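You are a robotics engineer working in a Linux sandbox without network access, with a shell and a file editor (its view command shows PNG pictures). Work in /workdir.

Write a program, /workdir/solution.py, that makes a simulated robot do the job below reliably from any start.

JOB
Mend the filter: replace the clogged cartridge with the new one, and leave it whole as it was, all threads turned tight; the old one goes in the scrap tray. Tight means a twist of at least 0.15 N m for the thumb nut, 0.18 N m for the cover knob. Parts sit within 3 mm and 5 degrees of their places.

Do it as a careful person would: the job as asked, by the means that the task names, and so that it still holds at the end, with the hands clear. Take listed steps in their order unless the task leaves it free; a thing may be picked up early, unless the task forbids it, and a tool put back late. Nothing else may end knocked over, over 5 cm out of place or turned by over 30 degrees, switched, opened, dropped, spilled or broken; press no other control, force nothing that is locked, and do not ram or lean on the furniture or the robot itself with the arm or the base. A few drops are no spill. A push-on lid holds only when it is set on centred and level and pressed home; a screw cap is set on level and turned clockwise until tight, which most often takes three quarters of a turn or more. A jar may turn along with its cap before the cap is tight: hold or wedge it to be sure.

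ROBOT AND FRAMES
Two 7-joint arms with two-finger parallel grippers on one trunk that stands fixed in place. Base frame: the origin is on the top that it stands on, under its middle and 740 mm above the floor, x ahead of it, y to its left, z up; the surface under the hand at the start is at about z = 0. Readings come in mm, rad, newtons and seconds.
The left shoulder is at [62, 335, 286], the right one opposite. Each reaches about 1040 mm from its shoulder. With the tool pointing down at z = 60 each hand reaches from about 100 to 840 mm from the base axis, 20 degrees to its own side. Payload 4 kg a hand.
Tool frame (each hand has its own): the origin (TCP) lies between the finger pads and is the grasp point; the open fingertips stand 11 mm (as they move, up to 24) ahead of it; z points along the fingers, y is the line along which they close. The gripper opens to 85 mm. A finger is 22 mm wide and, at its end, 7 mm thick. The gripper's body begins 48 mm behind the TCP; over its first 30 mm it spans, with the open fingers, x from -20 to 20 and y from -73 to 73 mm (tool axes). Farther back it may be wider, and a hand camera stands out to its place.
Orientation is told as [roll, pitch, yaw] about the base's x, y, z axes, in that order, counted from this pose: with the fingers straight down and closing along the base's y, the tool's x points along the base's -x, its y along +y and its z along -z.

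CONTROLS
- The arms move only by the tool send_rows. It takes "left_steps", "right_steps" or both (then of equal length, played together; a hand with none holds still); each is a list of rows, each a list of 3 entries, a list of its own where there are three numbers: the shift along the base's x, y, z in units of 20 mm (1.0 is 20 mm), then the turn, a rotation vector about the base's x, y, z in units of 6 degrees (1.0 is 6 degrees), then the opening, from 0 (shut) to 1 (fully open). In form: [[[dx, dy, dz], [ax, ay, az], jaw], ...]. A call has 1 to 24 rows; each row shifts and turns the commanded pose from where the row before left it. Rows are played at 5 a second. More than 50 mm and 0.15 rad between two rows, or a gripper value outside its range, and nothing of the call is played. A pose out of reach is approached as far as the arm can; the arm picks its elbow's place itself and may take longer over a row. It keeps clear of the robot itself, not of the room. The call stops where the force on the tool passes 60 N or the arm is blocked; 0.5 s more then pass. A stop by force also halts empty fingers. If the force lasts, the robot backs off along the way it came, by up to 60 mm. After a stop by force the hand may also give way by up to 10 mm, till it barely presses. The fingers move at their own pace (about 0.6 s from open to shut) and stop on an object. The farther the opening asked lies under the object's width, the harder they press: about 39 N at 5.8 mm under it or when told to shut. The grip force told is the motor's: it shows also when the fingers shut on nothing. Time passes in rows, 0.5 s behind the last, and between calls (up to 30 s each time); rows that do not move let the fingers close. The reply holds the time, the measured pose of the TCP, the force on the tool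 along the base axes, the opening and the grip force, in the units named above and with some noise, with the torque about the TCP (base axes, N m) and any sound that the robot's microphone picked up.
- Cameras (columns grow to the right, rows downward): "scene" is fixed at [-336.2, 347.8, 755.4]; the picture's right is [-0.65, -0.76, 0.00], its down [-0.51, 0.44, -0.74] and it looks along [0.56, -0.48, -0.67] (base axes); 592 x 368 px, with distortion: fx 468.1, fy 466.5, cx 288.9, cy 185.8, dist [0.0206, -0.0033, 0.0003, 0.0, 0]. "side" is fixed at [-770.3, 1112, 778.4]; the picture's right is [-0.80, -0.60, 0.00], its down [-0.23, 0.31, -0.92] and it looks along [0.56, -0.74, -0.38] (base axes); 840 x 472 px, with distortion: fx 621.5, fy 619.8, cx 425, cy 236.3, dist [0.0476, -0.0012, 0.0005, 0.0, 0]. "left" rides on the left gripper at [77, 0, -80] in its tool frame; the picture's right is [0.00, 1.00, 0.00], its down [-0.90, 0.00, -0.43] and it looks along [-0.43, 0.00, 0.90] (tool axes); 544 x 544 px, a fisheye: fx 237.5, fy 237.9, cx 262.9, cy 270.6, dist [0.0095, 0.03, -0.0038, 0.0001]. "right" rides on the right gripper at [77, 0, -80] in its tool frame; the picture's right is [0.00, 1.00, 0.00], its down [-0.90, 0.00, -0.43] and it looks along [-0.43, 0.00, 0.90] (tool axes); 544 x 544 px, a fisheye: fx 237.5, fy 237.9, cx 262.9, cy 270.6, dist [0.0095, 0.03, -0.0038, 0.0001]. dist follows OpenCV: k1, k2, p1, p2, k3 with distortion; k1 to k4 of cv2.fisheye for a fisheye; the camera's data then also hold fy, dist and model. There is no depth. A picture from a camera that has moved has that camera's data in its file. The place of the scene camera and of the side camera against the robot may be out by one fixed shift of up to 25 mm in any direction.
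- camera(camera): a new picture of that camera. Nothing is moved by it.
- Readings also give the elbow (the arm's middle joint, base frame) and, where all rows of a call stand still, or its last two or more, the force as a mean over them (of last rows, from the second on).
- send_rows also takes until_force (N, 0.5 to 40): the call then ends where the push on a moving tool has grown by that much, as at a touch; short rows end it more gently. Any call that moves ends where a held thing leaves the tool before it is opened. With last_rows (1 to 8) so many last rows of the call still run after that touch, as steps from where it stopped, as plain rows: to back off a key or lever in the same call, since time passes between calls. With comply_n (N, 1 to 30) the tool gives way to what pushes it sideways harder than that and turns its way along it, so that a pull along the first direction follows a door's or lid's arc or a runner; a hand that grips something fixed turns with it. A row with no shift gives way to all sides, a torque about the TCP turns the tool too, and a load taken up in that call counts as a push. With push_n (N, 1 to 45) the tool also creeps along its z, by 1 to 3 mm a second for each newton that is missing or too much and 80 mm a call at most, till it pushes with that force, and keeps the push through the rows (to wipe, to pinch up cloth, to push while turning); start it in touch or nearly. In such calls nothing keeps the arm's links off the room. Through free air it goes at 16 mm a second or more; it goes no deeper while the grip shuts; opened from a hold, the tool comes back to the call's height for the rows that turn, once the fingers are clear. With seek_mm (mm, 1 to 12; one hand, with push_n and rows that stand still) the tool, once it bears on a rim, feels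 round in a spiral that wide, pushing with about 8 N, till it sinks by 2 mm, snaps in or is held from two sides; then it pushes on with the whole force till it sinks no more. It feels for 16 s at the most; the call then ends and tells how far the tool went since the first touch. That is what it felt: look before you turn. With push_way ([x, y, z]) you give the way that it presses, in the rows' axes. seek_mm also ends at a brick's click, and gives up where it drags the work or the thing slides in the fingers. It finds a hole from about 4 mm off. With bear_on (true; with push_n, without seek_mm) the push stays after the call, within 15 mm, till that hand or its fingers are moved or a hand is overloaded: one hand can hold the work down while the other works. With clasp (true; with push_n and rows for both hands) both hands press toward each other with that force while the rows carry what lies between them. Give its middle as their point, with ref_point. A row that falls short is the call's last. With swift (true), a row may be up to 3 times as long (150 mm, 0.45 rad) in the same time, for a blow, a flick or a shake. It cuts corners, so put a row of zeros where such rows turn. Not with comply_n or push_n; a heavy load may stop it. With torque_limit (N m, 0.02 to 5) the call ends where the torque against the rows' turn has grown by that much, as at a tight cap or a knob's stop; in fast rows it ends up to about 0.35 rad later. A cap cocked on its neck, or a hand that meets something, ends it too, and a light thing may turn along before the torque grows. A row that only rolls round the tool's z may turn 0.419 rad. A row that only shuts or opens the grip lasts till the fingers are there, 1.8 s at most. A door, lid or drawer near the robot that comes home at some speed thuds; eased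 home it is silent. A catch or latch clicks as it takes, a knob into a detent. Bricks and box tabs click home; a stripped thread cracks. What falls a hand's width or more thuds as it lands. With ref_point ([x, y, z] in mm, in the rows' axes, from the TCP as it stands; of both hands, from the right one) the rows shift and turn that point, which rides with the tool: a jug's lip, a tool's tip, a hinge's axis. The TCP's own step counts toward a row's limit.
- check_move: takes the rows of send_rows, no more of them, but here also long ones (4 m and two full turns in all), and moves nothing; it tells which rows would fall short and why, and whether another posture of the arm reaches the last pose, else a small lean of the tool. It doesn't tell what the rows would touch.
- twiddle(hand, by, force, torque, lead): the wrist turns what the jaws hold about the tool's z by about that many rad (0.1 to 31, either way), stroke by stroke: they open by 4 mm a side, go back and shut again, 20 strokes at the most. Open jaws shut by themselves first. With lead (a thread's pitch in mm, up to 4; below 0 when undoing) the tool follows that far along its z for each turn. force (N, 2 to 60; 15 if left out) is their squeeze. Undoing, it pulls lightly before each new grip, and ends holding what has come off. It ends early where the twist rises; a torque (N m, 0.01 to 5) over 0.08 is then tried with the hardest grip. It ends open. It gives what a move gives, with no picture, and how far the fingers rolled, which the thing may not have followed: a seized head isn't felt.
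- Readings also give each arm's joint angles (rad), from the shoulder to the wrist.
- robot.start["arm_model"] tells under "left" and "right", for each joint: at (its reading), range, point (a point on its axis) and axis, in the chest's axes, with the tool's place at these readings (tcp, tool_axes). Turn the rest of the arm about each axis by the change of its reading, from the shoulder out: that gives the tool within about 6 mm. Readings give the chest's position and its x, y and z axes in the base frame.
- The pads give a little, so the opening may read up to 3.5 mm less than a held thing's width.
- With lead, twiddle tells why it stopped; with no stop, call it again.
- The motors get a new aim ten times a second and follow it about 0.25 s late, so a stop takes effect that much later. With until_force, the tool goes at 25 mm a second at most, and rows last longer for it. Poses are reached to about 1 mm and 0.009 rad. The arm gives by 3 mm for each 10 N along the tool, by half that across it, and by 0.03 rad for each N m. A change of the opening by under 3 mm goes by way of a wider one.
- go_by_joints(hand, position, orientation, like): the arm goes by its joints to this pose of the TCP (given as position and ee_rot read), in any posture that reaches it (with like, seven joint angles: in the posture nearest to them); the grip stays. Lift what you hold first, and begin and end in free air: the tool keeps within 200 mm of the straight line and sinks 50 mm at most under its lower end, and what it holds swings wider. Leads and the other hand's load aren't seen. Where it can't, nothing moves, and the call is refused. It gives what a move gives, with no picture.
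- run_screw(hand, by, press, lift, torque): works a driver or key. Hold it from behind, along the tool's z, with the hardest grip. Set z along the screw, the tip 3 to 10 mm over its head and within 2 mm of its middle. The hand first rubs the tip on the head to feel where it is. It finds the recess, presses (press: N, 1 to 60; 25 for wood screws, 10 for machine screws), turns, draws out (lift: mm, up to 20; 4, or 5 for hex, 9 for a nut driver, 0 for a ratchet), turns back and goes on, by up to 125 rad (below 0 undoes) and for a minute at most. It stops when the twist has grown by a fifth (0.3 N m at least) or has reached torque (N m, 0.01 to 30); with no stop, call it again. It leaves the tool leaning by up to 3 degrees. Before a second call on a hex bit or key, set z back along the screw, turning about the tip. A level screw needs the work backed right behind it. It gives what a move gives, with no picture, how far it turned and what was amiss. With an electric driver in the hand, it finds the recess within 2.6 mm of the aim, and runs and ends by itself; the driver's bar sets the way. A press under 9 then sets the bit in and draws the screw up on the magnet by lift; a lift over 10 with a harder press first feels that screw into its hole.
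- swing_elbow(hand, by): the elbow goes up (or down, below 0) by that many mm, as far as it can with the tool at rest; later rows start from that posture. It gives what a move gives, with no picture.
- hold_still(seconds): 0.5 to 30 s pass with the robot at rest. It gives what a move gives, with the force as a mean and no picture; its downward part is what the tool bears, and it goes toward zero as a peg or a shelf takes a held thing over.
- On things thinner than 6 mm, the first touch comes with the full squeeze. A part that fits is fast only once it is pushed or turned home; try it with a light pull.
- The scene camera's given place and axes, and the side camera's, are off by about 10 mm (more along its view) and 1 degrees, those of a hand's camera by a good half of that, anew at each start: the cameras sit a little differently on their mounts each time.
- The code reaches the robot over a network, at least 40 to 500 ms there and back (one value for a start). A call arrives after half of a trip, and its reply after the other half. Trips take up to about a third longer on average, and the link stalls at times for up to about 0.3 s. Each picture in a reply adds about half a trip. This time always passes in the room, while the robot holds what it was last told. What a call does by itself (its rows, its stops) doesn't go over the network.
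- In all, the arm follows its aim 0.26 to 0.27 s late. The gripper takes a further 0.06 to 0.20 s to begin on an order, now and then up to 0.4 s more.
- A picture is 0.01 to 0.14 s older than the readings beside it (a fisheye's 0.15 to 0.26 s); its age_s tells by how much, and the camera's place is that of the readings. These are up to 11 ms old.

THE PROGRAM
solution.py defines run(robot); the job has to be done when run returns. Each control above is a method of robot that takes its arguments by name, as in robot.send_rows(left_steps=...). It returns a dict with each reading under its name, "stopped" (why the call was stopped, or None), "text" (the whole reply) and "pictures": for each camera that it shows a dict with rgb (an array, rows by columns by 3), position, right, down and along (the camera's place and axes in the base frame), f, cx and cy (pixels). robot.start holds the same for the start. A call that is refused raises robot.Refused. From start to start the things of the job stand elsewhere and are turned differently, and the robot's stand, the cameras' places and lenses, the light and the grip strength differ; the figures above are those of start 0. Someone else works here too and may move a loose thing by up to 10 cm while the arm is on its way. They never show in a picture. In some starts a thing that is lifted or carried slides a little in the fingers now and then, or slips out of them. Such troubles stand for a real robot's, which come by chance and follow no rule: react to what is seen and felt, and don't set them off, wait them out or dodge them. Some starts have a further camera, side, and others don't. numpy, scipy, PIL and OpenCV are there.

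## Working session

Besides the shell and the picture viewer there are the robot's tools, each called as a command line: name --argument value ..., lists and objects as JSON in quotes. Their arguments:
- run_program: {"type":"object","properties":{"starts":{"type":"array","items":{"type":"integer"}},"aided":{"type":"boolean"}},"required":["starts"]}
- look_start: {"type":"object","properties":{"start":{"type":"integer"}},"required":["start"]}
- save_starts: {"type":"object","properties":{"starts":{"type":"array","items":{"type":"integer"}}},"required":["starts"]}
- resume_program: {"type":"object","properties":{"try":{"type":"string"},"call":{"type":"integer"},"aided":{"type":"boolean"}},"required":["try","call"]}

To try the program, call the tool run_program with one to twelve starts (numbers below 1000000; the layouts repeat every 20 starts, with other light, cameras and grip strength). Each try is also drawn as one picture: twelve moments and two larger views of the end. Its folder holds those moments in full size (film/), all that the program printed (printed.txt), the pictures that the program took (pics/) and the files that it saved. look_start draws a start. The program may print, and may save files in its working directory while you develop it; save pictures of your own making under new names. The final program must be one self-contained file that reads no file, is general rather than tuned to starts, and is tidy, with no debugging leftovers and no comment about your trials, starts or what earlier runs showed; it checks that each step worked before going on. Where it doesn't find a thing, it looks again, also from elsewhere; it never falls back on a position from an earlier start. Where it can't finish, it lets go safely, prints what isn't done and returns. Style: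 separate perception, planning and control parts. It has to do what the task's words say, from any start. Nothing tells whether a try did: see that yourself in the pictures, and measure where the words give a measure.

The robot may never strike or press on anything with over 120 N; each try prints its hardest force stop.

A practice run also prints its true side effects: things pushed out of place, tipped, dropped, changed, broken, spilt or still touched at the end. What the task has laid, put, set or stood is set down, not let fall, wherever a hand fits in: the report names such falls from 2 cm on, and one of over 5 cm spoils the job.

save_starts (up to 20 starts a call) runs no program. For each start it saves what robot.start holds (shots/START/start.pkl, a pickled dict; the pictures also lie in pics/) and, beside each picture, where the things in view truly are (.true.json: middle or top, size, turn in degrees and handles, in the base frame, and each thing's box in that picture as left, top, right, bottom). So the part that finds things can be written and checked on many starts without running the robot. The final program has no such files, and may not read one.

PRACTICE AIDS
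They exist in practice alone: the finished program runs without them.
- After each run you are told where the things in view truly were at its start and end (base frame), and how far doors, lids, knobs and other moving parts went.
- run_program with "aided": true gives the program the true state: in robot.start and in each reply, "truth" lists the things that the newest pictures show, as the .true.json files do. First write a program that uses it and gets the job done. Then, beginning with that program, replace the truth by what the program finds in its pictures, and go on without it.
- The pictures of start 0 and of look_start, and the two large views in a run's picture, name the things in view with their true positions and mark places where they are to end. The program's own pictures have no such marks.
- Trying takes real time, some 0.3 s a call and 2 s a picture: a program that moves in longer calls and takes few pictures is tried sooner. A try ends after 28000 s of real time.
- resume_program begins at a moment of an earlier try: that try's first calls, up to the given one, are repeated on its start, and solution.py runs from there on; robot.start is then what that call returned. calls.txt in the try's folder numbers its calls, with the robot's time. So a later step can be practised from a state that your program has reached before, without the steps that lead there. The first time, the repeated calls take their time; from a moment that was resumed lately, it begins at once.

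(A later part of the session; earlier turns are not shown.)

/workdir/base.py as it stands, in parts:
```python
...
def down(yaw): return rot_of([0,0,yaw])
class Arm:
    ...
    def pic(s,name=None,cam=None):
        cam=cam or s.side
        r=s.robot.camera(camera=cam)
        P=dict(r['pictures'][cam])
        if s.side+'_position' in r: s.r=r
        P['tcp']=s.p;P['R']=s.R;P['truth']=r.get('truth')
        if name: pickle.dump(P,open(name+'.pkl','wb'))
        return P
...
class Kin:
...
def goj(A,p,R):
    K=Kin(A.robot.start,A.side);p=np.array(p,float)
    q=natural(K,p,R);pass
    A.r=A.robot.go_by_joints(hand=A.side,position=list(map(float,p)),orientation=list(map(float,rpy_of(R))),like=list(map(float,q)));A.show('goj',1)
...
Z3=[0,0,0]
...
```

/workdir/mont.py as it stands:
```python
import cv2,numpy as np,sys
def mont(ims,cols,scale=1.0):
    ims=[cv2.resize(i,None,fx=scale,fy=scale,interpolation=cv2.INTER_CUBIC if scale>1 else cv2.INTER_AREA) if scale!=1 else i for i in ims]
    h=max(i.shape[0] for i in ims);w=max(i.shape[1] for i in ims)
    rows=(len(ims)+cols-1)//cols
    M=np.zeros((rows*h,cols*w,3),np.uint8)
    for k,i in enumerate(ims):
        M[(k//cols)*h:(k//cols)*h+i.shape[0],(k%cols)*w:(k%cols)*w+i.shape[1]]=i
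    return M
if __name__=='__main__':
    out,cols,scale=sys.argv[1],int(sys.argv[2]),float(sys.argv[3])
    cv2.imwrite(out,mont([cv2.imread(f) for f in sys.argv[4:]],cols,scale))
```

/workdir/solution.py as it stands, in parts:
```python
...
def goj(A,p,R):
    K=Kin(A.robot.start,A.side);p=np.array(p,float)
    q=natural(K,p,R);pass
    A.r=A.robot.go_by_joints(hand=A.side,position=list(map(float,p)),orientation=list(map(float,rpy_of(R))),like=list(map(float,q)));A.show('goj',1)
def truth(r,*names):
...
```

```bash
cd /workdir && python3 -c "
import pickle,cv2,numpy as np
from mont import mont
ims=[]
for s in (5,6,7,8):
    for n in ('sv_left','sv_right'):
        P=pickle.load(open(f'runs/013_start{s}/{n}.pkl','rb'));im=np.ascontiguousarray(P['rgb'][...,::-1]);cv2.putText(im,f'{s} {n}',(4,16),0,0.55,(0,255,255),1);ims.append(im)
cv2.imwrite('v/a.png',mont(ims,4,0.9))
"; cat solution.py | tail -60
```

```text
Z3=[0,0,0]
def yaw_of(A): return rpy_of(A.R)[2]
def go(A,p,yaw,jaw=None,step=40,settle=1,**k):
    p=np.array(p,float)
    if jaw is not None:A.jaw=jaw
    d=p-A.p;a=Rot.from_matrix(down(yaw)@A.R.T).as_rotvec()
    n=int(max(1,np.ceil(np.linalg.norm(d)/step),np.ceil(np.linalg.norm(a)/0.14)))
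    rows=[[list(map(float,d/n/20)),list(map(float,a/n/np.radians(6))),float(A.jaw)]]*n+[[Z3,Z3,A.jaw]]*settle
    while rows:
        A.rows(rows[:24],**k);rows=rows[24:]
        if A.r['stopped']:A.show('stopped');return
    if np.linalg.norm(A.p-p)>5:A.show('short',1);extra(A.r);raise Exception('short')
def rollrows(ang,d,jaw):
    n=int(np.ceil(abs(ang)/0.415))
    return [[[float(x)/n/20 for x in d],[0,0,float(-ang/n/np.radians(6))],jaw]]*n
def level(A,p,jaw):
    a=Rot.from_matrix(down(yaw_of(A))@A.R.T).as_rotvec()
    return [[list(map(float,(np.array(p)-A.p)/20)),list(map(float,a/np.radians(6))),jaw]]
def tr(A,*n): 
    truth(A.robot.camera(camera=A.side),*n)
def nat(A,p):
    b=A.K.pt[0];return np.arctan2(p[1]-b[1],p[0]-b[0])+np.pi
def run(robot):
    np.set_printoptions(precision=3,suppress=True,linewidth=150)
    T={t['name']:np.array(t.get('centre',t.get('top'))) for t in robot.start['truth']}
    H={}
    for side,sg in(('left',1),('right',-1)):
        A=H[side]=Arm(robot,side);A.K=Kin(robot.start,side);A.sg=sg
    order=sorted(H.values(),key=lambda A:-A.sg*A.p[1],reverse=True)[::-1]
    rows={A.side+'_steps':[[[0,0,float(max(0,400-A.p[2])/20/4)],Z3,1]]*4 for A in H.values()}
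    r=robot.send_rows(**rows)
    for A in H.values():A.r=r;A.show('up',1)
    for A in sorted(H.values(),key=lambda A:A.sg*A.p[1]):
        p=np.array([250,170*A.sg,400.]);goj(A,p,down(nat(A,p)))
    for A in H.values():A.pic('sv_'+A.side)
    F=T['cover knob'];C=T['new cartridge']
    W,O=sorted(H.values(),key=lambda A:abs(np.linalg.norm(F[:2]-A.K.pt[0,:2])-480))
    print('work',W.side,F,C)
    def sweep(A,p,yaw):
        y0=yaw_of(A);y0+=2*np.pi*np.round((nat(A,A.p)-y0)/2/np.pi)
        d=np.array(p)-A.p;a=yaw-y0;n=int(max(1,np.ceil(np.linalg.norm(d)/45),np.ceil(abs(a)/0.145)))
        rows=[[list(map(float,d/n/20)),[0,0,float(a/n/np.radians(6))],1]]*n+[[Z3,Z3,1]]*2
        while rows:A.rows(rows[:24]);rows=rows[24:]
        A.show('',1)
    def probe(A):
        y0=yaw_of(A);y0+=2*np.pi*np.round((nat(A,A.p)-y0)/2/np.pi)
        for tilt in (0,-.35,.35,-.7,.7):
          out=''
          for tw in (-2.4,-1.6,-.8,0,.8,1.6,2.4):
            a=nat(A,C)+tw-y0;R=down(y0+a);ty=R[:,1]*tilt
            rows=[[list(map(float,(np.array([C[0],C[1],260])-A.p)/20)),[0,0,float(a/np.radians(6))],.6],[[0,0,-4],list(map(float,ty/np.radians(6))),.6],[[0,0,-7.5],Z3,.6]]
            r=robot.check_move(**{A.side+'_steps':rows});t=r['text']
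            if tilt==0 and tw in(0,1.6):print(list(r),t[:400])
            out+=' ok' if 'short' not in t else ' --'
          print(A.side,tilt,out)
    probe(W);probe(O)
    b=O.K.pt[0];p=np.array([b[0]+110,b[1]+O.sg*260,480]);sweep(O,p,nat(O,p));O.pic('park')
    sweep(W,[F[0],F[1],400],nat(W,F));W.pic('f400')
    for i,(z,tw) in enumerate(((240,0),(190,1.6),(150,1.6),(150,0),(150,-1.6),(200,-1.6))):
        sweep(W,[F[0],F[1],z],nat(W,F)+tw);W.pic('cal%d'%i)
```

View /workdir/v/a.png

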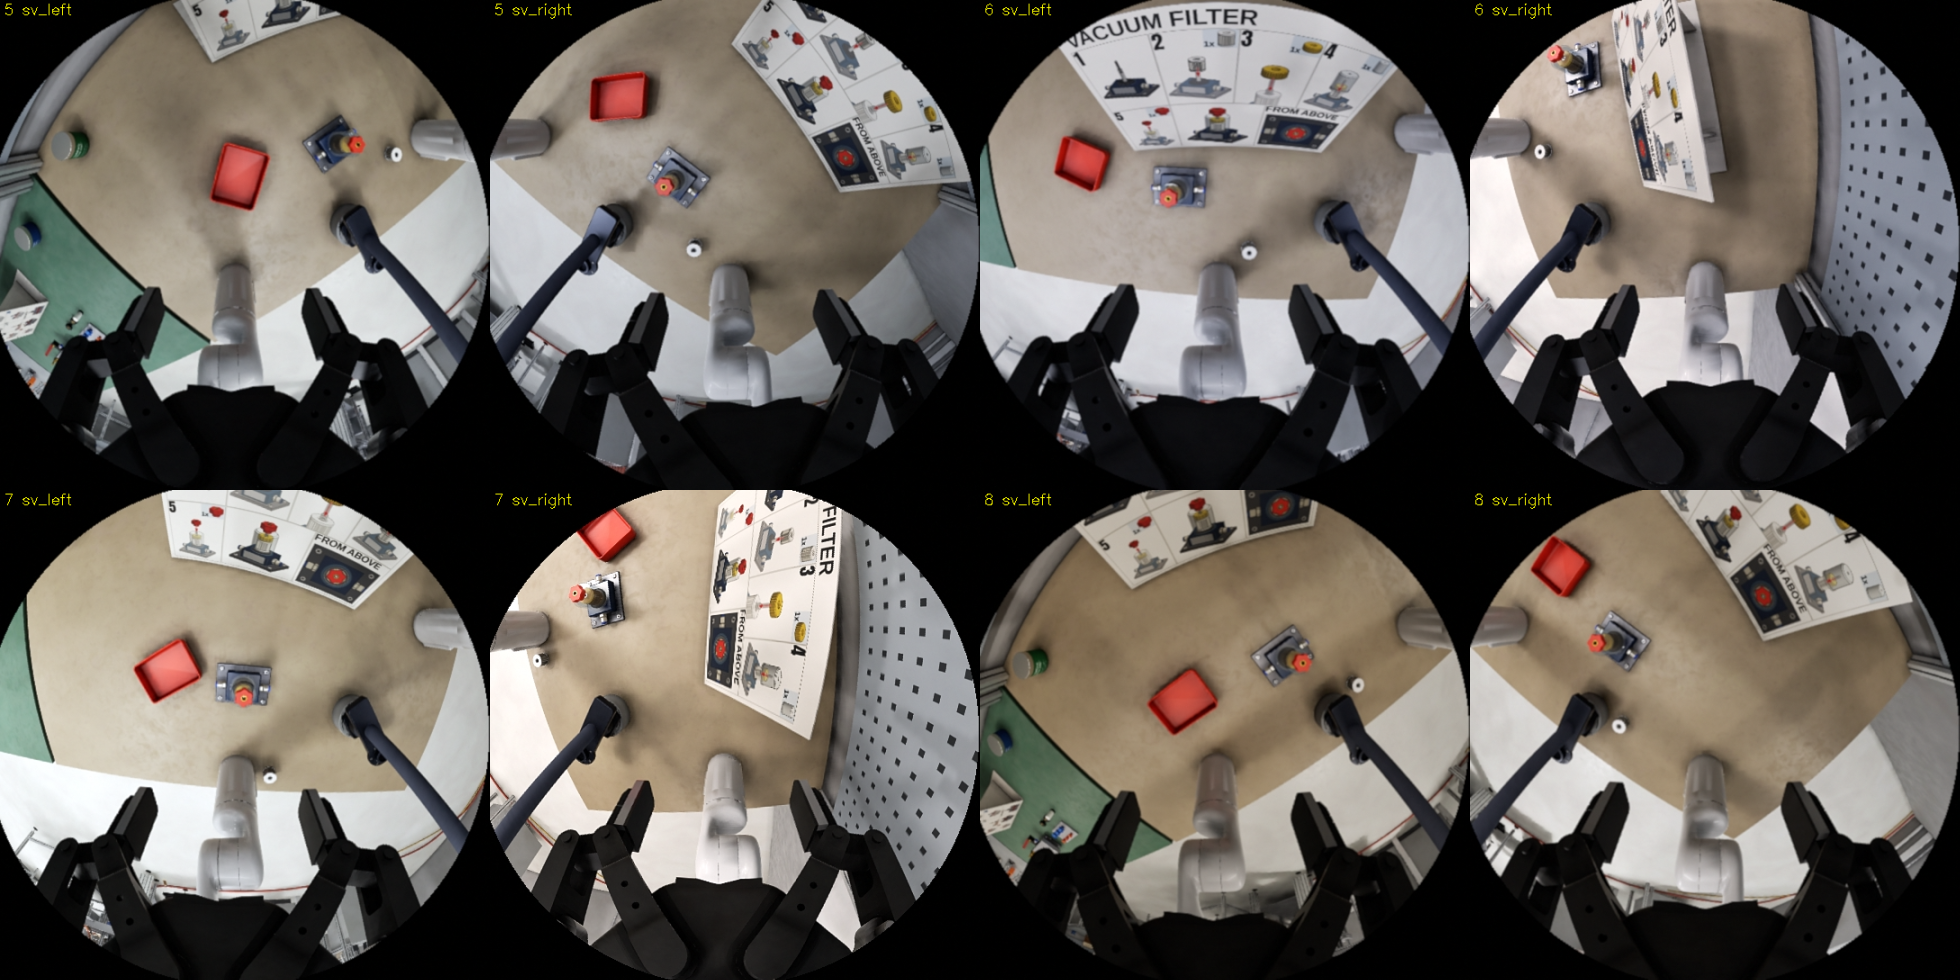

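```bash
cd /workdir && python3 -c "
import pickle,cv2,numpy as np
from mont import mont
ims=[]
for s in range(20):
    P=pickle.load(open(f'shots/{s}/start.pkl','rb'))['pictures']['scene'];im=np.ascontiguousarray(P['rgb'][...,::-1]);im=cv2.resize(im,(480,300));cv2.putText(im,f'{s}',(4,16),0,0.55,(0,255,255),1);ims.append(im)
cv2.imwrite('v/a.png',mont(ims,4,1))
"; python3 -c "
import pickle
d=pickle.load(open('/workdir/shots/0/start.pkl','rb'));print(d.keys());print(d['arm_model']);print(d['text'][:3000])"
```

```text
dict_keys(['stopped', 'text', 'clock', 'left_position', 'left_ee_rot', 'left_wrist_force', 'left_torque', 'left_width', 'left_finger_force', 'left_joint angles', 'left_elbow', 'right_position', 'right_ee_rot', 'right_wrist_force', 'right_torque', 'right_width', 'right_finger_force', 'right_joint angles', 'right_elbow', 'chest position', 'chest axes', 'pictures', 'arm_model'])
{'left': {'at': [0.32044, 0.38781, -0.36408, 1.2987, 0.13561, 1.47899, 2.46947], 'range': [[-3.05433, 3.05433], [-2.19911, 2.19911], [-3.05433, 3.05433], [0.03491, 2.53073], [-3.05433, 3.05433], [-2.04204, 2.04204], [-3.05433, 3.05433]], 'point': [[60.0, 330.0, -128.3], [61.7, 335.1, 0.0], [139.2, 316.1, 194.8], [210.8, 286.0, 390.4], [369.4, 151.8, 372.2], [451.8, 86.0, 362.5], [451.7, 85.8, 195.0]], 'axis': [[0.0, 0.0, -1.0], [0.315, 0.9491, 0.0], [0.3589, -0.1191, 0.9258], [0.6072, 0.783, -0.1346], [0.7792, -0.62, -0.0916], [0.6226, 0.7825, 0.0], [0.0001, -0.0001, -1.0]], 'slides': [False, False, False, False, False, False, False], 'tcp': [451.7, 85.8, 53.0], 'tool_axes': [[-1.0, 0.0, -0.0001], [0.0, 1.0, -0.0001], [0.0001, -0.0001, -1.0]]}, 'right': {'at': [2.06123, -0.55955, 1.25908, 1.79455, 0.53023, 1.54095, 2.27067], 'range': [[-3.05433, 3.05433], [-2.19911, 2.19911], [-3.05433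, 3.05433], [0.03491, 2.53073], [-3.05433, 3.05433], [-2.04204, 2.04204], [-3.05433, 3.05433]], 'point': [[60.0, -330.0, -128.3], [64.7, -327.5, 0.0], [123.0, -423.0, 178.3], [171.4, -517.9, 359.8], [301.5, -354.9, 356.9], [369.5, -273.8, 353.8], [369.5, -273.6, 186.4]], 'axis': [[0.0, 0.0, 1.0], [-0.8822, -0.471, 0.0], [-0.25, 0.4683, -0.8475], [-0.6505, 0.5671, 0.5053], [-0.6438, -0.7646, 0.0293], [-0.7649, 0.6441, -0.0002], [-0.0005, -0.0002, 1.0]], 'slides': [False, False, False, False, False, False, False], 'tcp': [369.5, -273.6, 44.3], 'tool_axes': [[-1.0, -0.0001, -0.0005], [-0.0001, 1.0, 0.0002], [0.0005, 0.0002, -1.0]]}}
clock: 0.0
left_position: [451.8, 85.7, 338.9]
left_ee_rot: [0.0, 0.0, 0.0]
left_wrist_force: [-0.6, -0.5, 0.6]
left_torque: [0.03, 0.01, -0.01]
left_width: 85.0
left_finger_force: 0.0
left_joint angles: [0.321, 0.387, -0.365, 1.299, 0.136, 1.478, 2.47]
left_elbow: [211.6, 286.3, 675.2]
right_position: [369.5, -273.6, 330.0]
right_ee_rot: [0.0, 0.0, 0.0]
right_wrist_force: [0.4, -0.2, -0.3]
right_torque: [0.0, 0.01, 0.01]
right_width: 85.1
right_finger_force: 0.0
right_joint angles: [2.061, -0.56, 1.258, 1.794, 0.531, 1.541, 2.271]
right_elbow: [173.3, -517.0, 646.0]
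chest position: [0.1, 0.1, 285.7]
chest axes: [[1.0, 0.0, 0.0], [0.0, 1.0, 0.0], [0.0, 0.0, 1.0]]
```

View /workdir/v/a.png

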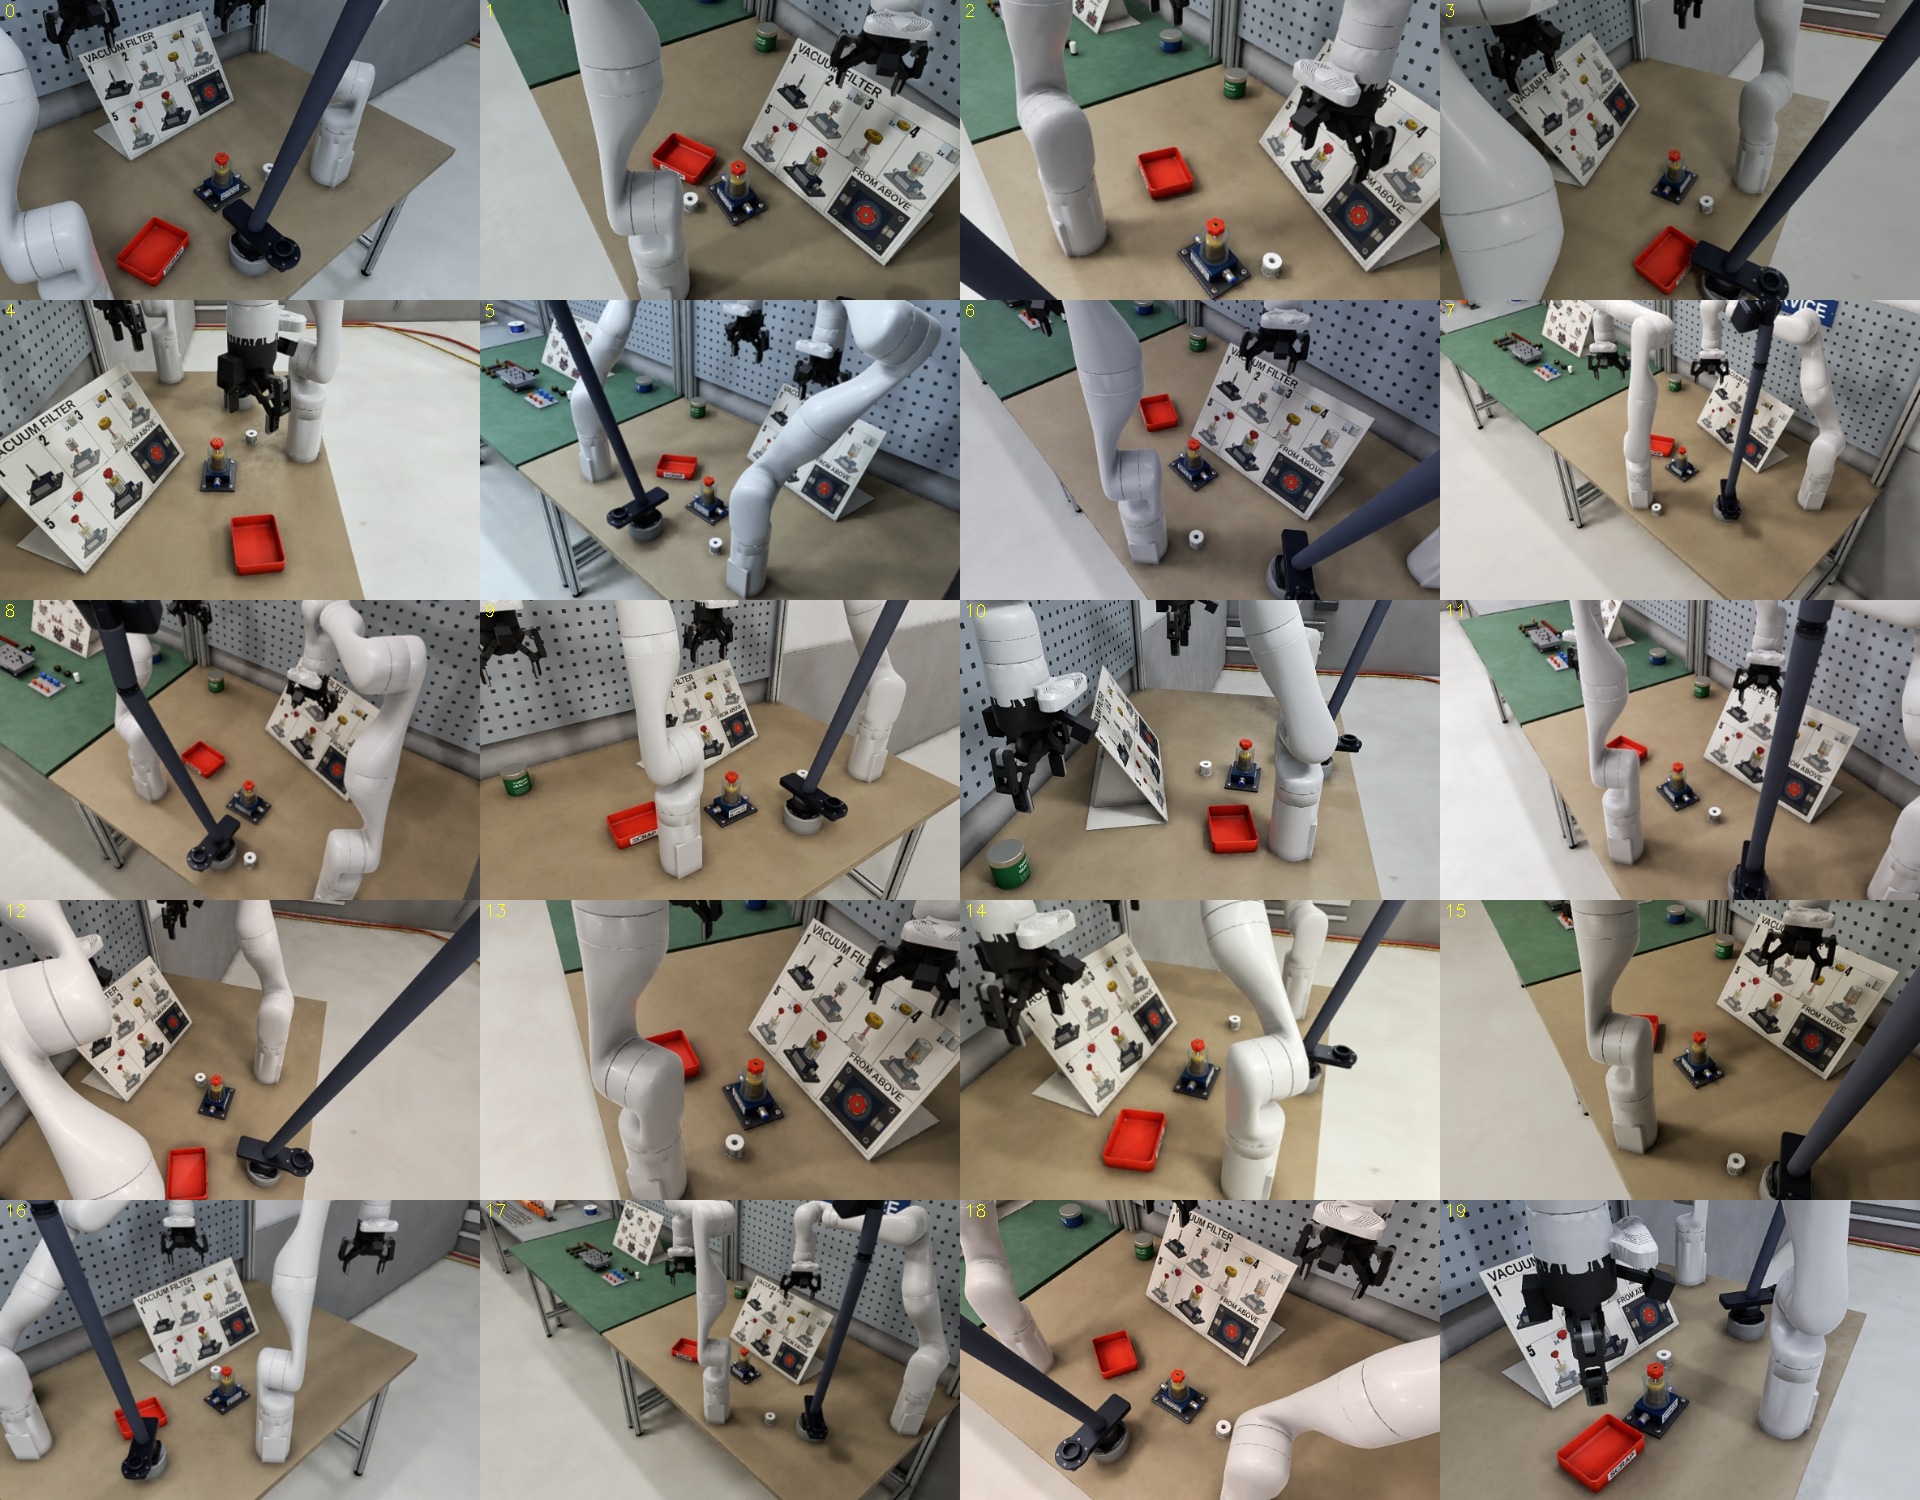

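```bash
cd /workdir && cat base.py > solution.py && cat >> solution.py <<'EOF'
def nat(A,p):
    b=A.K.pt[0];return np.arctan2(p[1]-b[1],p[0]-b[0])+np.pi
def run(robot):
    H={}
    for side,sg in(('left',1),('right',-1)):
        A=H[side]=Arm(robot,side);A.K=Kin(robot.start,side);A.sg=sg
    pickle.dump(dict(robot.start),open('start.pkl','wb'))
    rows={A.side+'_steps':[[[0,0,float(max(0,400-A.p[2])/20/4)],Z3,1]]*4 for A in H.values()}
    r=robot.send_rows(**rows)
    for A in H.values():A.r=r
    for A in sorted(H.values(),key=lambda A:A.sg*A.p[1]):
        p=np.array([250,170*A.sg,400.]);goj(A,p,down(nat(A,p)))
    for A in H.values():A.pic('sv_'+A.side)
EOF
```

```text
(no output)
```

run_program --starts '[20,21,22,23,24,25,26,27,28,29]' --aided true

```text
start 20: the program ran to its end; ended at 18 s after 5 calls; force stops 0; side effects: none; picture: runs/014_start20/film.png
truly, at the start (base frame, mm): new cartridge middle [152.0, -201.0, 16.0], turned -1.0 degrees; filter cover middle [190.0, -70.0, 67.0], turned -90.0 degrees; thumb nut middle [190.0, -70.0, 80.0], turned -90.0 degrees; cover knob middle [190.0, -70.0, 108.0], turned -90.0 degrees; clogged cartridge middle [190.0, -70.0, 58.0], turned -90.0 degrees; vac scrap top [134.0, 161.0, 4.0], turned -69.0 degrees; filter leaflet middle [554.0, -140.0, 133.0], turned -83.0 degrees
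truly, at the end (base frame, mm): new cartridge middle [152.0, -201.0, 16.0], turned -1.0 degrees; filter cover middle [190.0, -70.0, 67.0], turned -90.0 degrees; thumb nut middle [190.0, -70.0, 80.0], turned -90.0 degrees; cover knob middle [190.0, -70.0, 108.0], turned -90.0 degrees; clogged cartridge middle [190.0, -70.0, 58.0], turned -90.0 degrees; vac scrap top [134.0, 161.0, 4.0], turned -69.0 degrees; scrap tray middle [134.0, 161.0, 18.0], turned -69.0 degrees; filter leaflet middle [554.0, -140.0, 133.0], turned -83.0 degrees
goj t=9 250.1 169.9 400.1 | -0.003 0 2.442 F -0.1 -0.5 0 Tz 0.0 w 85.1 0.1 q 0.65 -0.16 -0.04 1.7 -0 1.6 0.01 
goj t=18 250.2 -169.6 400.1 | 0.003 -0.002 -2.44 F 0 -0.5 -1 Tz -0.02 w 85.4 0.1 q 0.69 -0.15 -0.01 1.7 0 1.6 0

start 21: the program ran to its end; ended at 18 s after 5 calls; force stops 0; side effects: none; picture: runs/014_start21/film.png
truly, at the start (base frame, mm): new cartridge middle [252.0, 336.0, 16.0], turned -116.0 degrees; filter cover middle [297.0, 240.0, 67.0], turned -135.0 degrees; thumb nut middle [297.0, 240.0, 80.0], turned -135.0 degrees; cover knob middle [297.0, 240.0, 108.0], turned -135.0 degrees; clogged cartridge middle [297.0, 240.0, 58.0], turned -135.0 degrees; vac scrap top [373.0, 387.0, 4.0], turned -107.0 degrees; filter leaflet middle [407.0, 31.0, 133.0], turned -126.0 degrees; scrap tray middle [373.0, 387.0, 18.0], turned -107.0 degrees
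truly, at the end (base frame, mm): new cartridge middle [252.0, 336.0, 16.0], turned -116.0 degrees; filter cover middle [297.0, 240.0, 67.0], turned -135.0 degrees; thumb nut middle [297.0, 240.0, 80.0], turned -135.0 degrees; cover knob middle [297.0, 240.0, 108.0], turned -135.0 degrees; clogged cartridge middle [297.0, 240.0, 58.0], turned -135.0 degrees; vac scrap top [373.0, 387.0, 4.0], turned -107.0 degrees; filter leaflet middle [407.0, 31.0, 133.0], turned -126.0 degrees
goj t=9 249.8 -170.1 400.3 | -0.002 0.003 -2.44 F -0.1 -0.1 -0.2 Tz -0.01 w 85.3 0.0 q 0.66 -0.16 -0.02 1.7 -0 1.6 0.02 
goj t=18 249.8 169.7 399.9 | 0.003 0.002 2.44 F 0.2 0.2 -0.9 Tz 0.02 w 85.3 0.1 q 0.69 -0.16 -0 1.7 -0 1.6 0.01

start 22: the program ran to its end; ended at 19 s after 5 calls; force stops 0; side effects: none; picture: runs/014_start22/film.png
truly, at the start (base frame, mm): new cartridge middle [323.0, 60.0, 16.0], turned -177.0 degrees; filter cover middle [240.0, 130.0, 67.0], turned -90.0 degrees; thumb nut middle [240.0, 130.0, 80.0], turned -90.0 degrees; cover knob middle [240.0, 130.0, 108.0], turned -90.0 degrees; clogged cartridge middle [240.0, 130.0, 58.0], turned -90.0 degrees; vac scrap top [287.0, 388.0, 4.0], turned -104.0 degrees; filter leaflet middle [608.0, 141.0, 133.0], turned -102.0 degrees; scrap tray middle [287.0, 388.0, 18.0], turned -104.0 degrees; thread sealant tin middle [655.0, 590.0, 38.0], turned -76.0 degrees
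truly, at the end (base frame, mm): new cartridge middle [323.0, 60.0, 16.0], turned -177.0 degrees; filter cover middle [240.0, 130.0, 67.0], turned -90.0 degrees; thumb nut middle [240.0, 130.0, 80.0], turned -90.0 degrees; cover knob middle [240.0, 130.0, 108.0], turned -90.0 degrees; clogged cartridge middle [240.0, 130.0, 58.0], turned -90.0 degrees; vac scrap top [287.0, 388.0, 4.0], turned -104.0 degrees; scrap tray middle [287.0, 388.0, 18.0], turned -104.0 degrees
goj t=9 250.4 -169.7 400.3 | -0.002 0.003 -2.441 F -0.5 -0.2 -0.5 Tz 0.0 w 85.1 0.1 q 0.68 -0.16 -0.01 1.7 -0 1.6 0.01 
goj t=18 249.6 170.2 400.2 | 0.002 0.003 2.44 F -0.6 0.5 0.2 Tz -0.02 w 85.1 0.1 q 0.68 -0.16 -0.01 1.7 -0 1.6 0.01

start 23: the program ran to its end; ended at 19 s after 5 calls; force stops 0; side effects: none; picture: runs/014_start23/film.png
truly, at the start (base frame, mm): new cartridge middle [127.0, -183.0, 16.0], turned -140.0 degrees; filter cover middle [240.0, -220.0, 67.0], turned -90.0 degrees; thumb nut middle [240.0, -220.0, 80.0], turned -90.0 degrees; cover knob middle [240.0, -220.0, 108.0], turned -90.0 degrees; clogged cartridge middle [240.0, -220.0, 58.0], turned -90.0 degrees; vac scrap top [137.0, -2.0, 4.0], turned -100.0 degrees; filter leaflet middle [597.0, -278.0, 133.0], turned -78.0 degrees
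truly, at the end (base frame, mm): new cartridge middle [127.0, -183.0, 16.0], turned -140.0 degrees; filter cover middle [240.0, -220.0, 67.0], turned -90.0 degrees; thumb nut middle [240.0, -220.0, 80.0], turned -90.0 degrees; cover knob middle [240.0, -220.0, 108.0], turned -90.0 degrees; clogged cartridge middle [240.0, -220.0, 58.0], turned -90.0 degrees; vac scrap top [137.0, -2.0, 4.0], turned -100.0 degrees; scrap tray middle [137.0, -2.0, 18.0], turned -100.0 degrees
goj t=10 249.2 170 400.1 | -0.003 0 2.442 F 0 -0.2 0 Tz -0.02 w 85.2 0.2 q 0.62 -0.16 -0.07 1.7 -0.01 1.6 0.02 
goj t=18 250.4 -169.9 400.5 | 0 0.002 -2.44 F 0 -0.1 -0.9 Tz -0.02 w 85.2 0.1 q 0.64 -0.16 -0.04 1.7 -0.01 1.6 0.02

start 24: the program ran to its end; ended at 19 s after 5 calls; force stops 0; side effects: none; picture: runs/014_start24/film.png
truly, at the start (base frame, mm): new cartridge middle [124.0, 190.0, 16.0], turned 108.0 degrees; filter cover middle [297.0, 240.0, 67.0], turned -135.0 degrees; thumb nut middle [297.0, 240.0, 80.0], turned -135.0 degrees; cover knob middle [297.0, 240.0, 108.0], turned -135.0 degrees; clogged cartridge middle [297.0, 240.0, 58.0], turned -135.0 degrees; vac scrap top [391.0, 473.0, 4.0], turned -127.0 degrees; filter leaflet middle [539.0, 102.0, 133.0], turned -155.0 degrees; scrap tray middle [391.0, 473.0, 18.0], turned -127.0 degrees
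truly, at the end (base frame, mm): new cartridge middle [124.0, 190.0, 16.0], turned 108.0 degrees; filter cover middle [297.0, 240.0, 67.0], turned -135.0 degrees; thumb nut middle [297.0, 240.0, 80.0], turned -135.0 degrees; cover knob middle [297.0, 240.0, 108.0], turned -135.0 degrees; clogged cartridge middle [297.0, 240.0, 58.0], turned -135.0 degrees; vac scrap top [391.0, 473.0, 4.0], turned -127.0 degrees; filter leaflet middle [539.0, 102.0, 133.0], turned -155.0 degrees
goj t=9 249.7 -170.2 400.2 | -0.002 0.002 -2.443 F -0.2 0.1 0.5 Tz 0.0 w 85.3 0.1 q 0.65 -0.16 -0.03 1.7 -0.01 1.6 0.01 
goj t=18 250.2 170.6 400.1 | 0.004 -0.002 2.445 F -1 0.2 0.9 Tz 0.03 w 85.4 0.1 q 0.68 -0.16 -0 1.7 -0 1.6 0.01

start 25: the program ran to its end; ended at 19 s after 5 calls; force stops 0; side effects: none; picture: runs/014_start25/film.png
truly, at the start (base frame, mm): new cartridge middle [81.0, -201.0, 16.0], turned 129.0 degrees; filter cover middle [190.0, -70.0, 67.0], turned -90.0 degrees; thumb nut middle [190.0, -70.0, 80.0], turned -90.0 degrees; cover knob middle [190.0, -70.0, 108.0], turned -90.0 degrees; clogged cartridge middle [190.0, -70.0, 58.0], turned -90.0 degrees; vac scrap top [261.0, 150.0, 4.0], turned -55.0 degrees; filter leaflet middle [551.0, -196.0, 133.0], turned -101.0 degrees; scrap tray middle [261.0, 150.0, 18.0], turned -55.0 degrees
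truly, at the end (base frame, mm): new cartridge middle [81.0, -201.0, 16.0], turned 129.0 degrees; filter cover middle [190.0, -70.0, 67.0], turned -90.0 degrees; thumb nut middle [190.0, -70.0, 80.0], turned -90.0 degrees; cover knob middle [190.0, -70.0, 108.0], turned -90.0 degrees; clogged cartridge middle [190.0, -70.0, 58.0], turned -90.0 degrees; vac scrap top [261.0, 150.0, 4.0], turned -55.0 degrees; scrap tray middle [261.0, 150.0, 18.0], turned -55.0 degrees; filter leaflet middle [551.0, -196.0, 133.0], turned -101.0 degrees
goj t=10 250 170.2 399.8 | 0.002 -0.003 2.44 F 0.6 -0.7 0.1 Tz -0.04 w 85.2 0.1 q 0.65 -0.15 -0.04 1.7 -0.01 1.6 0.02 
goj t=18 249.8 -169.8 399.6 | -0.002 0.002 -2.44 F 0 0.3 0.3 Tz -0.03 w 85.4 0.0 q 0.69 -0.16 -0 1.7 -0 1.6 0.01

start 26: the program ran to its end; ended at 17 s after 5 calls; force stops 0; side effects: none; picture: runs/014_start26/film.png
truly, at the start (base frame, mm): new cartridge middle [77.0, 215.0, 16.0], turned -95.0 degrees; filter cover middle [297.0, 240.0, 67.0], turned -135.0 degrees; thumb nut middle [297.0, 240.0, 80.0], turned -135.0 degrees; cover knob middle [297.0, 240.0, 108.0], turned -135.0 degrees; clogged cartridge middle [297.0, 240.0, 58.0], turned -135.0 degrees; vac scrap top [509.0, 373.0, 4.0], turned -158.0 degrees; filter leaflet middle [367.0, 36.0, 133.0], turned -130.0 degrees; scrap tray middle [509.0, 373.0, 18.0], turned -158.0 degrees
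truly, at the end (base frame, mm): new cartridge middle [77.0, 215.0, 16.0], turned -95.0 degrees; filter cover middle [297.0, 240.0, 67.0], turned -135.0 degrees; thumb nut middle [297.0, 240.0, 80.0], turned -135.0 degrees; cover knob middle [297.0, 240.0, 108.0], turned -135.0 degrees; clogged cartridge middle [297.0, 240.0, 58.0], turned -135.0 degrees; vac scrap top [509.0, 373.0, 4.0], turned -158.0 degrees; filter leaflet middle [367.0, 36.0, 133.0], turned -130.0 degrees
goj t=9 250.4 -170.1 400.4 | -0.002 0.003 -2.44 F 0.4 0.5 -0.9 Tz -0.01 w 85.1 0.2 q 0.64 -0.16 -0.04 1.7 -0.01 1.6 0.02 
goj t=17 250.1 169.9 399.8 | 0.005 0 2.443 F -0.1 0.3 0.3 Tz 0.02 w 85.1 0.1 q 0.64 -0.16 -0.04 1.7 -0.01 1.6 0.02

start 27: the program ran to its end; ended at 18 s after 5 calls; force stops 0; side effects: none; picture: runs/014_start27/film.png
truly, at the start (base frame, mm): new cartridge middle [-4.0, 267.0, 16.0], turned 165.0 degrees; filter cover middle [226.0, 170.0, 67.0], turned -135.0 degrees; thumb nut middle [226.0, 170.0, 80.0], turned -135.0 degrees; cover knob middle [226.0, 170.0, 108.0], turned -135.0 degrees; clogged cartridge middle [226.0, 170.0, 58.0], turned -135.0 degrees; vac scrap top [362.0, 274.0, 4.0], turned -105.0 degrees; filter leaflet middle [435.0, -104.0, 133.0], turned -145.0 degrees; scrap tray middle [362.0, 274.0, 18.0], turned -105.0 degrees
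truly, at the end (base frame, mm): new cartridge middle [-4.0, 267.0, 16.0], turned 165.0 degrees; filter cover middle [226.0, 170.0, 67.0], turned -135.0 degrees; thumb nut middle [226.0, 170.0, 80.0], turned -135.0 degrees; cover knob middle [226.0, 170.0, 108.0], turned -135.0 degrees; clogged cartridge middle [226.0, 170.0, 58.0], turned -135.0 degrees; vac scrap top [362.0, 274.0, 4.0], turned -105.0 degrees; filter leaflet middle [435.0, -104.0, 133.0], turned -145.0 degrees; scrap tray middle [362.0, 274.0, 18.0], turned -105.0 degrees
goj t=9 249.7 -169.9 400.2 | 0.002 0.002 -2.443 F -0.1 0 0.3 Tz 0.02 w 85.0 0.1 q 0.66 -0.16 -0.03 1.7 -0 1.6 0.01 
goj t=17 249.6 170.1 399.7 | -0.002 0 2.438 F -0.8 0 -0.9 Tz -0.01 w 85.6 0.0 q 0.69 -0.16 -0 1.7 0 1.6 0.01

start 28: the program ran to its end; ended at 20 s after 5 calls; force stops 0; side effects: none; picture: runs/014_start28/film.png
truly, at the start (base frame, mm): new cartridge middle [32.0, -86.0, 16.0], turned 107.0 degrees; filter cover middle [190.0, 30.0, 67.0], turned -90.0 degrees; thumb nut middle [190.0, 30.0, 80.0], turned -90.0 degrees; cover knob middle [190.0, 30.0, 108.0], turned -90.0 degrees; clogged cartridge middle [190.0, 30.0, 58.0], turned -90.0 degrees; vac scrap top [251.0, 268.0, 4.0], turned -95.0 degrees; filter leaflet middle [545.0, -45.0, 133.0], turned -108.0 degrees; thread sealant tin middle [605.0, 490.0, 38.0], turned -76.0 degrees; scrap tray middle [251.0, 268.0, 18.0], turned -95.0 degrees
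truly, at the end (base frame, mm): new cartridge middle [32.0, -86.0, 16.0], turned 107.0 degrees; filter cover middle [190.0, 30.0, 67.0], turned -90.0 degrees; thumb nut middle [190.0, 30.0, 80.0], turned -90.0 degrees; cover knob middle [190.0, 30.0, 108.0], turned -90.0 degrees; clogged cartridge middle [190.0, 30.0, 58.0], turned -90.0 degrees; vac scrap top [251.0, 268.0, 4.0], turned -95.0 degrees; scrap tray middle [251.0, 268.0, 18.0], turned -95.0 degrees; filter leaflet middle [545.0, -45.0, 133.0], turned -108.0 degrees
goj t=10 249.6 -170 400.1 | 0 0.001 -2.444 F 0 0.1 0.3 Tz 0.03 w 85.3 0.0 q 0.7 -0.16 0 1.7 0 1.6 0 
goj t=19 250 170 399.9 | 0 0 2.438 F 0.3 -0.4 -0.2 Tz 0.02 w 85.2 0.1 q 0.72 -0.16 0.02 1.7 0 1.6 0

start 29: the program ran to its end; ended at 18 s after 5 calls; force stops 0; side effects: none; picture: runs/014_start29/film.png
truly, at the start (base frame, mm): new cartridge middle [131.0, -133.0, 16.0], turned -48.0 degrees; filter cover middle [140.0, 130.0, 67.0], turned -90.0 degrees; thumb nut middle [140.0, 130.0, 80.0], turned -90.0 degrees; cover knob middle [140.0, 130.0, 108.0], turned -90.0 degrees; clogged cartridge middle [140.0, 130.0, 58.0], turned -90.0 degrees; vac scrap top [210.0, 371.0, 4.0], turned -94.0 degrees; filter leaflet middle [462.0, 24.0, 133.0], turned -75.0 degrees; thread sealant tin middle [555.0, 590.0, 38.0], turned -76.0 degrees
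truly, at the end (base frame, mm): new cartridge middle [131.0, -133.0, 16.0], turned -48.0 degrees; filter cover middle [140.0, 130.0, 67.0], turned -90.0 degrees; thumb nut middle [140.0, 130.0, 80.0], turned -90.0 degrees; cover knob middle [140.0, 130.0, 108.0], turned -90.0 degrees; clogged cartridge middle [140.0, 130.0, 58.0], turned -90.0 degrees; vac scrap top [210.0, 371.0, 4.0], turned -94.0 degrees; filter leaflet middle [462.0, 24.0, 133.0], turned -75.0 degrees; scrap tray middle [210.0, 371.0, 18.0], turned -94.0 degrees
goj t=9 250.6 -170 400.3 | 0 0 -2.438 F 0.4 0 0.4 Tz 0.02 w 85.2 0.1 q 0.66 -0.16 -0.03 1.7 -0 1.6 0.02 
goj t=17 250 169.8 400.4 | 0.004 0 2.445 F 0.2 -0.5 -0.7 Tz -0.03 w 85.2 0.0 q 0.66 -0.16 -0.02 1.7 -0.01 1.6 0.01
```

```bash
cd /workdir && sed -i "s/;A.show('goj',1)//" solution.py
```

```text
(no output)
```

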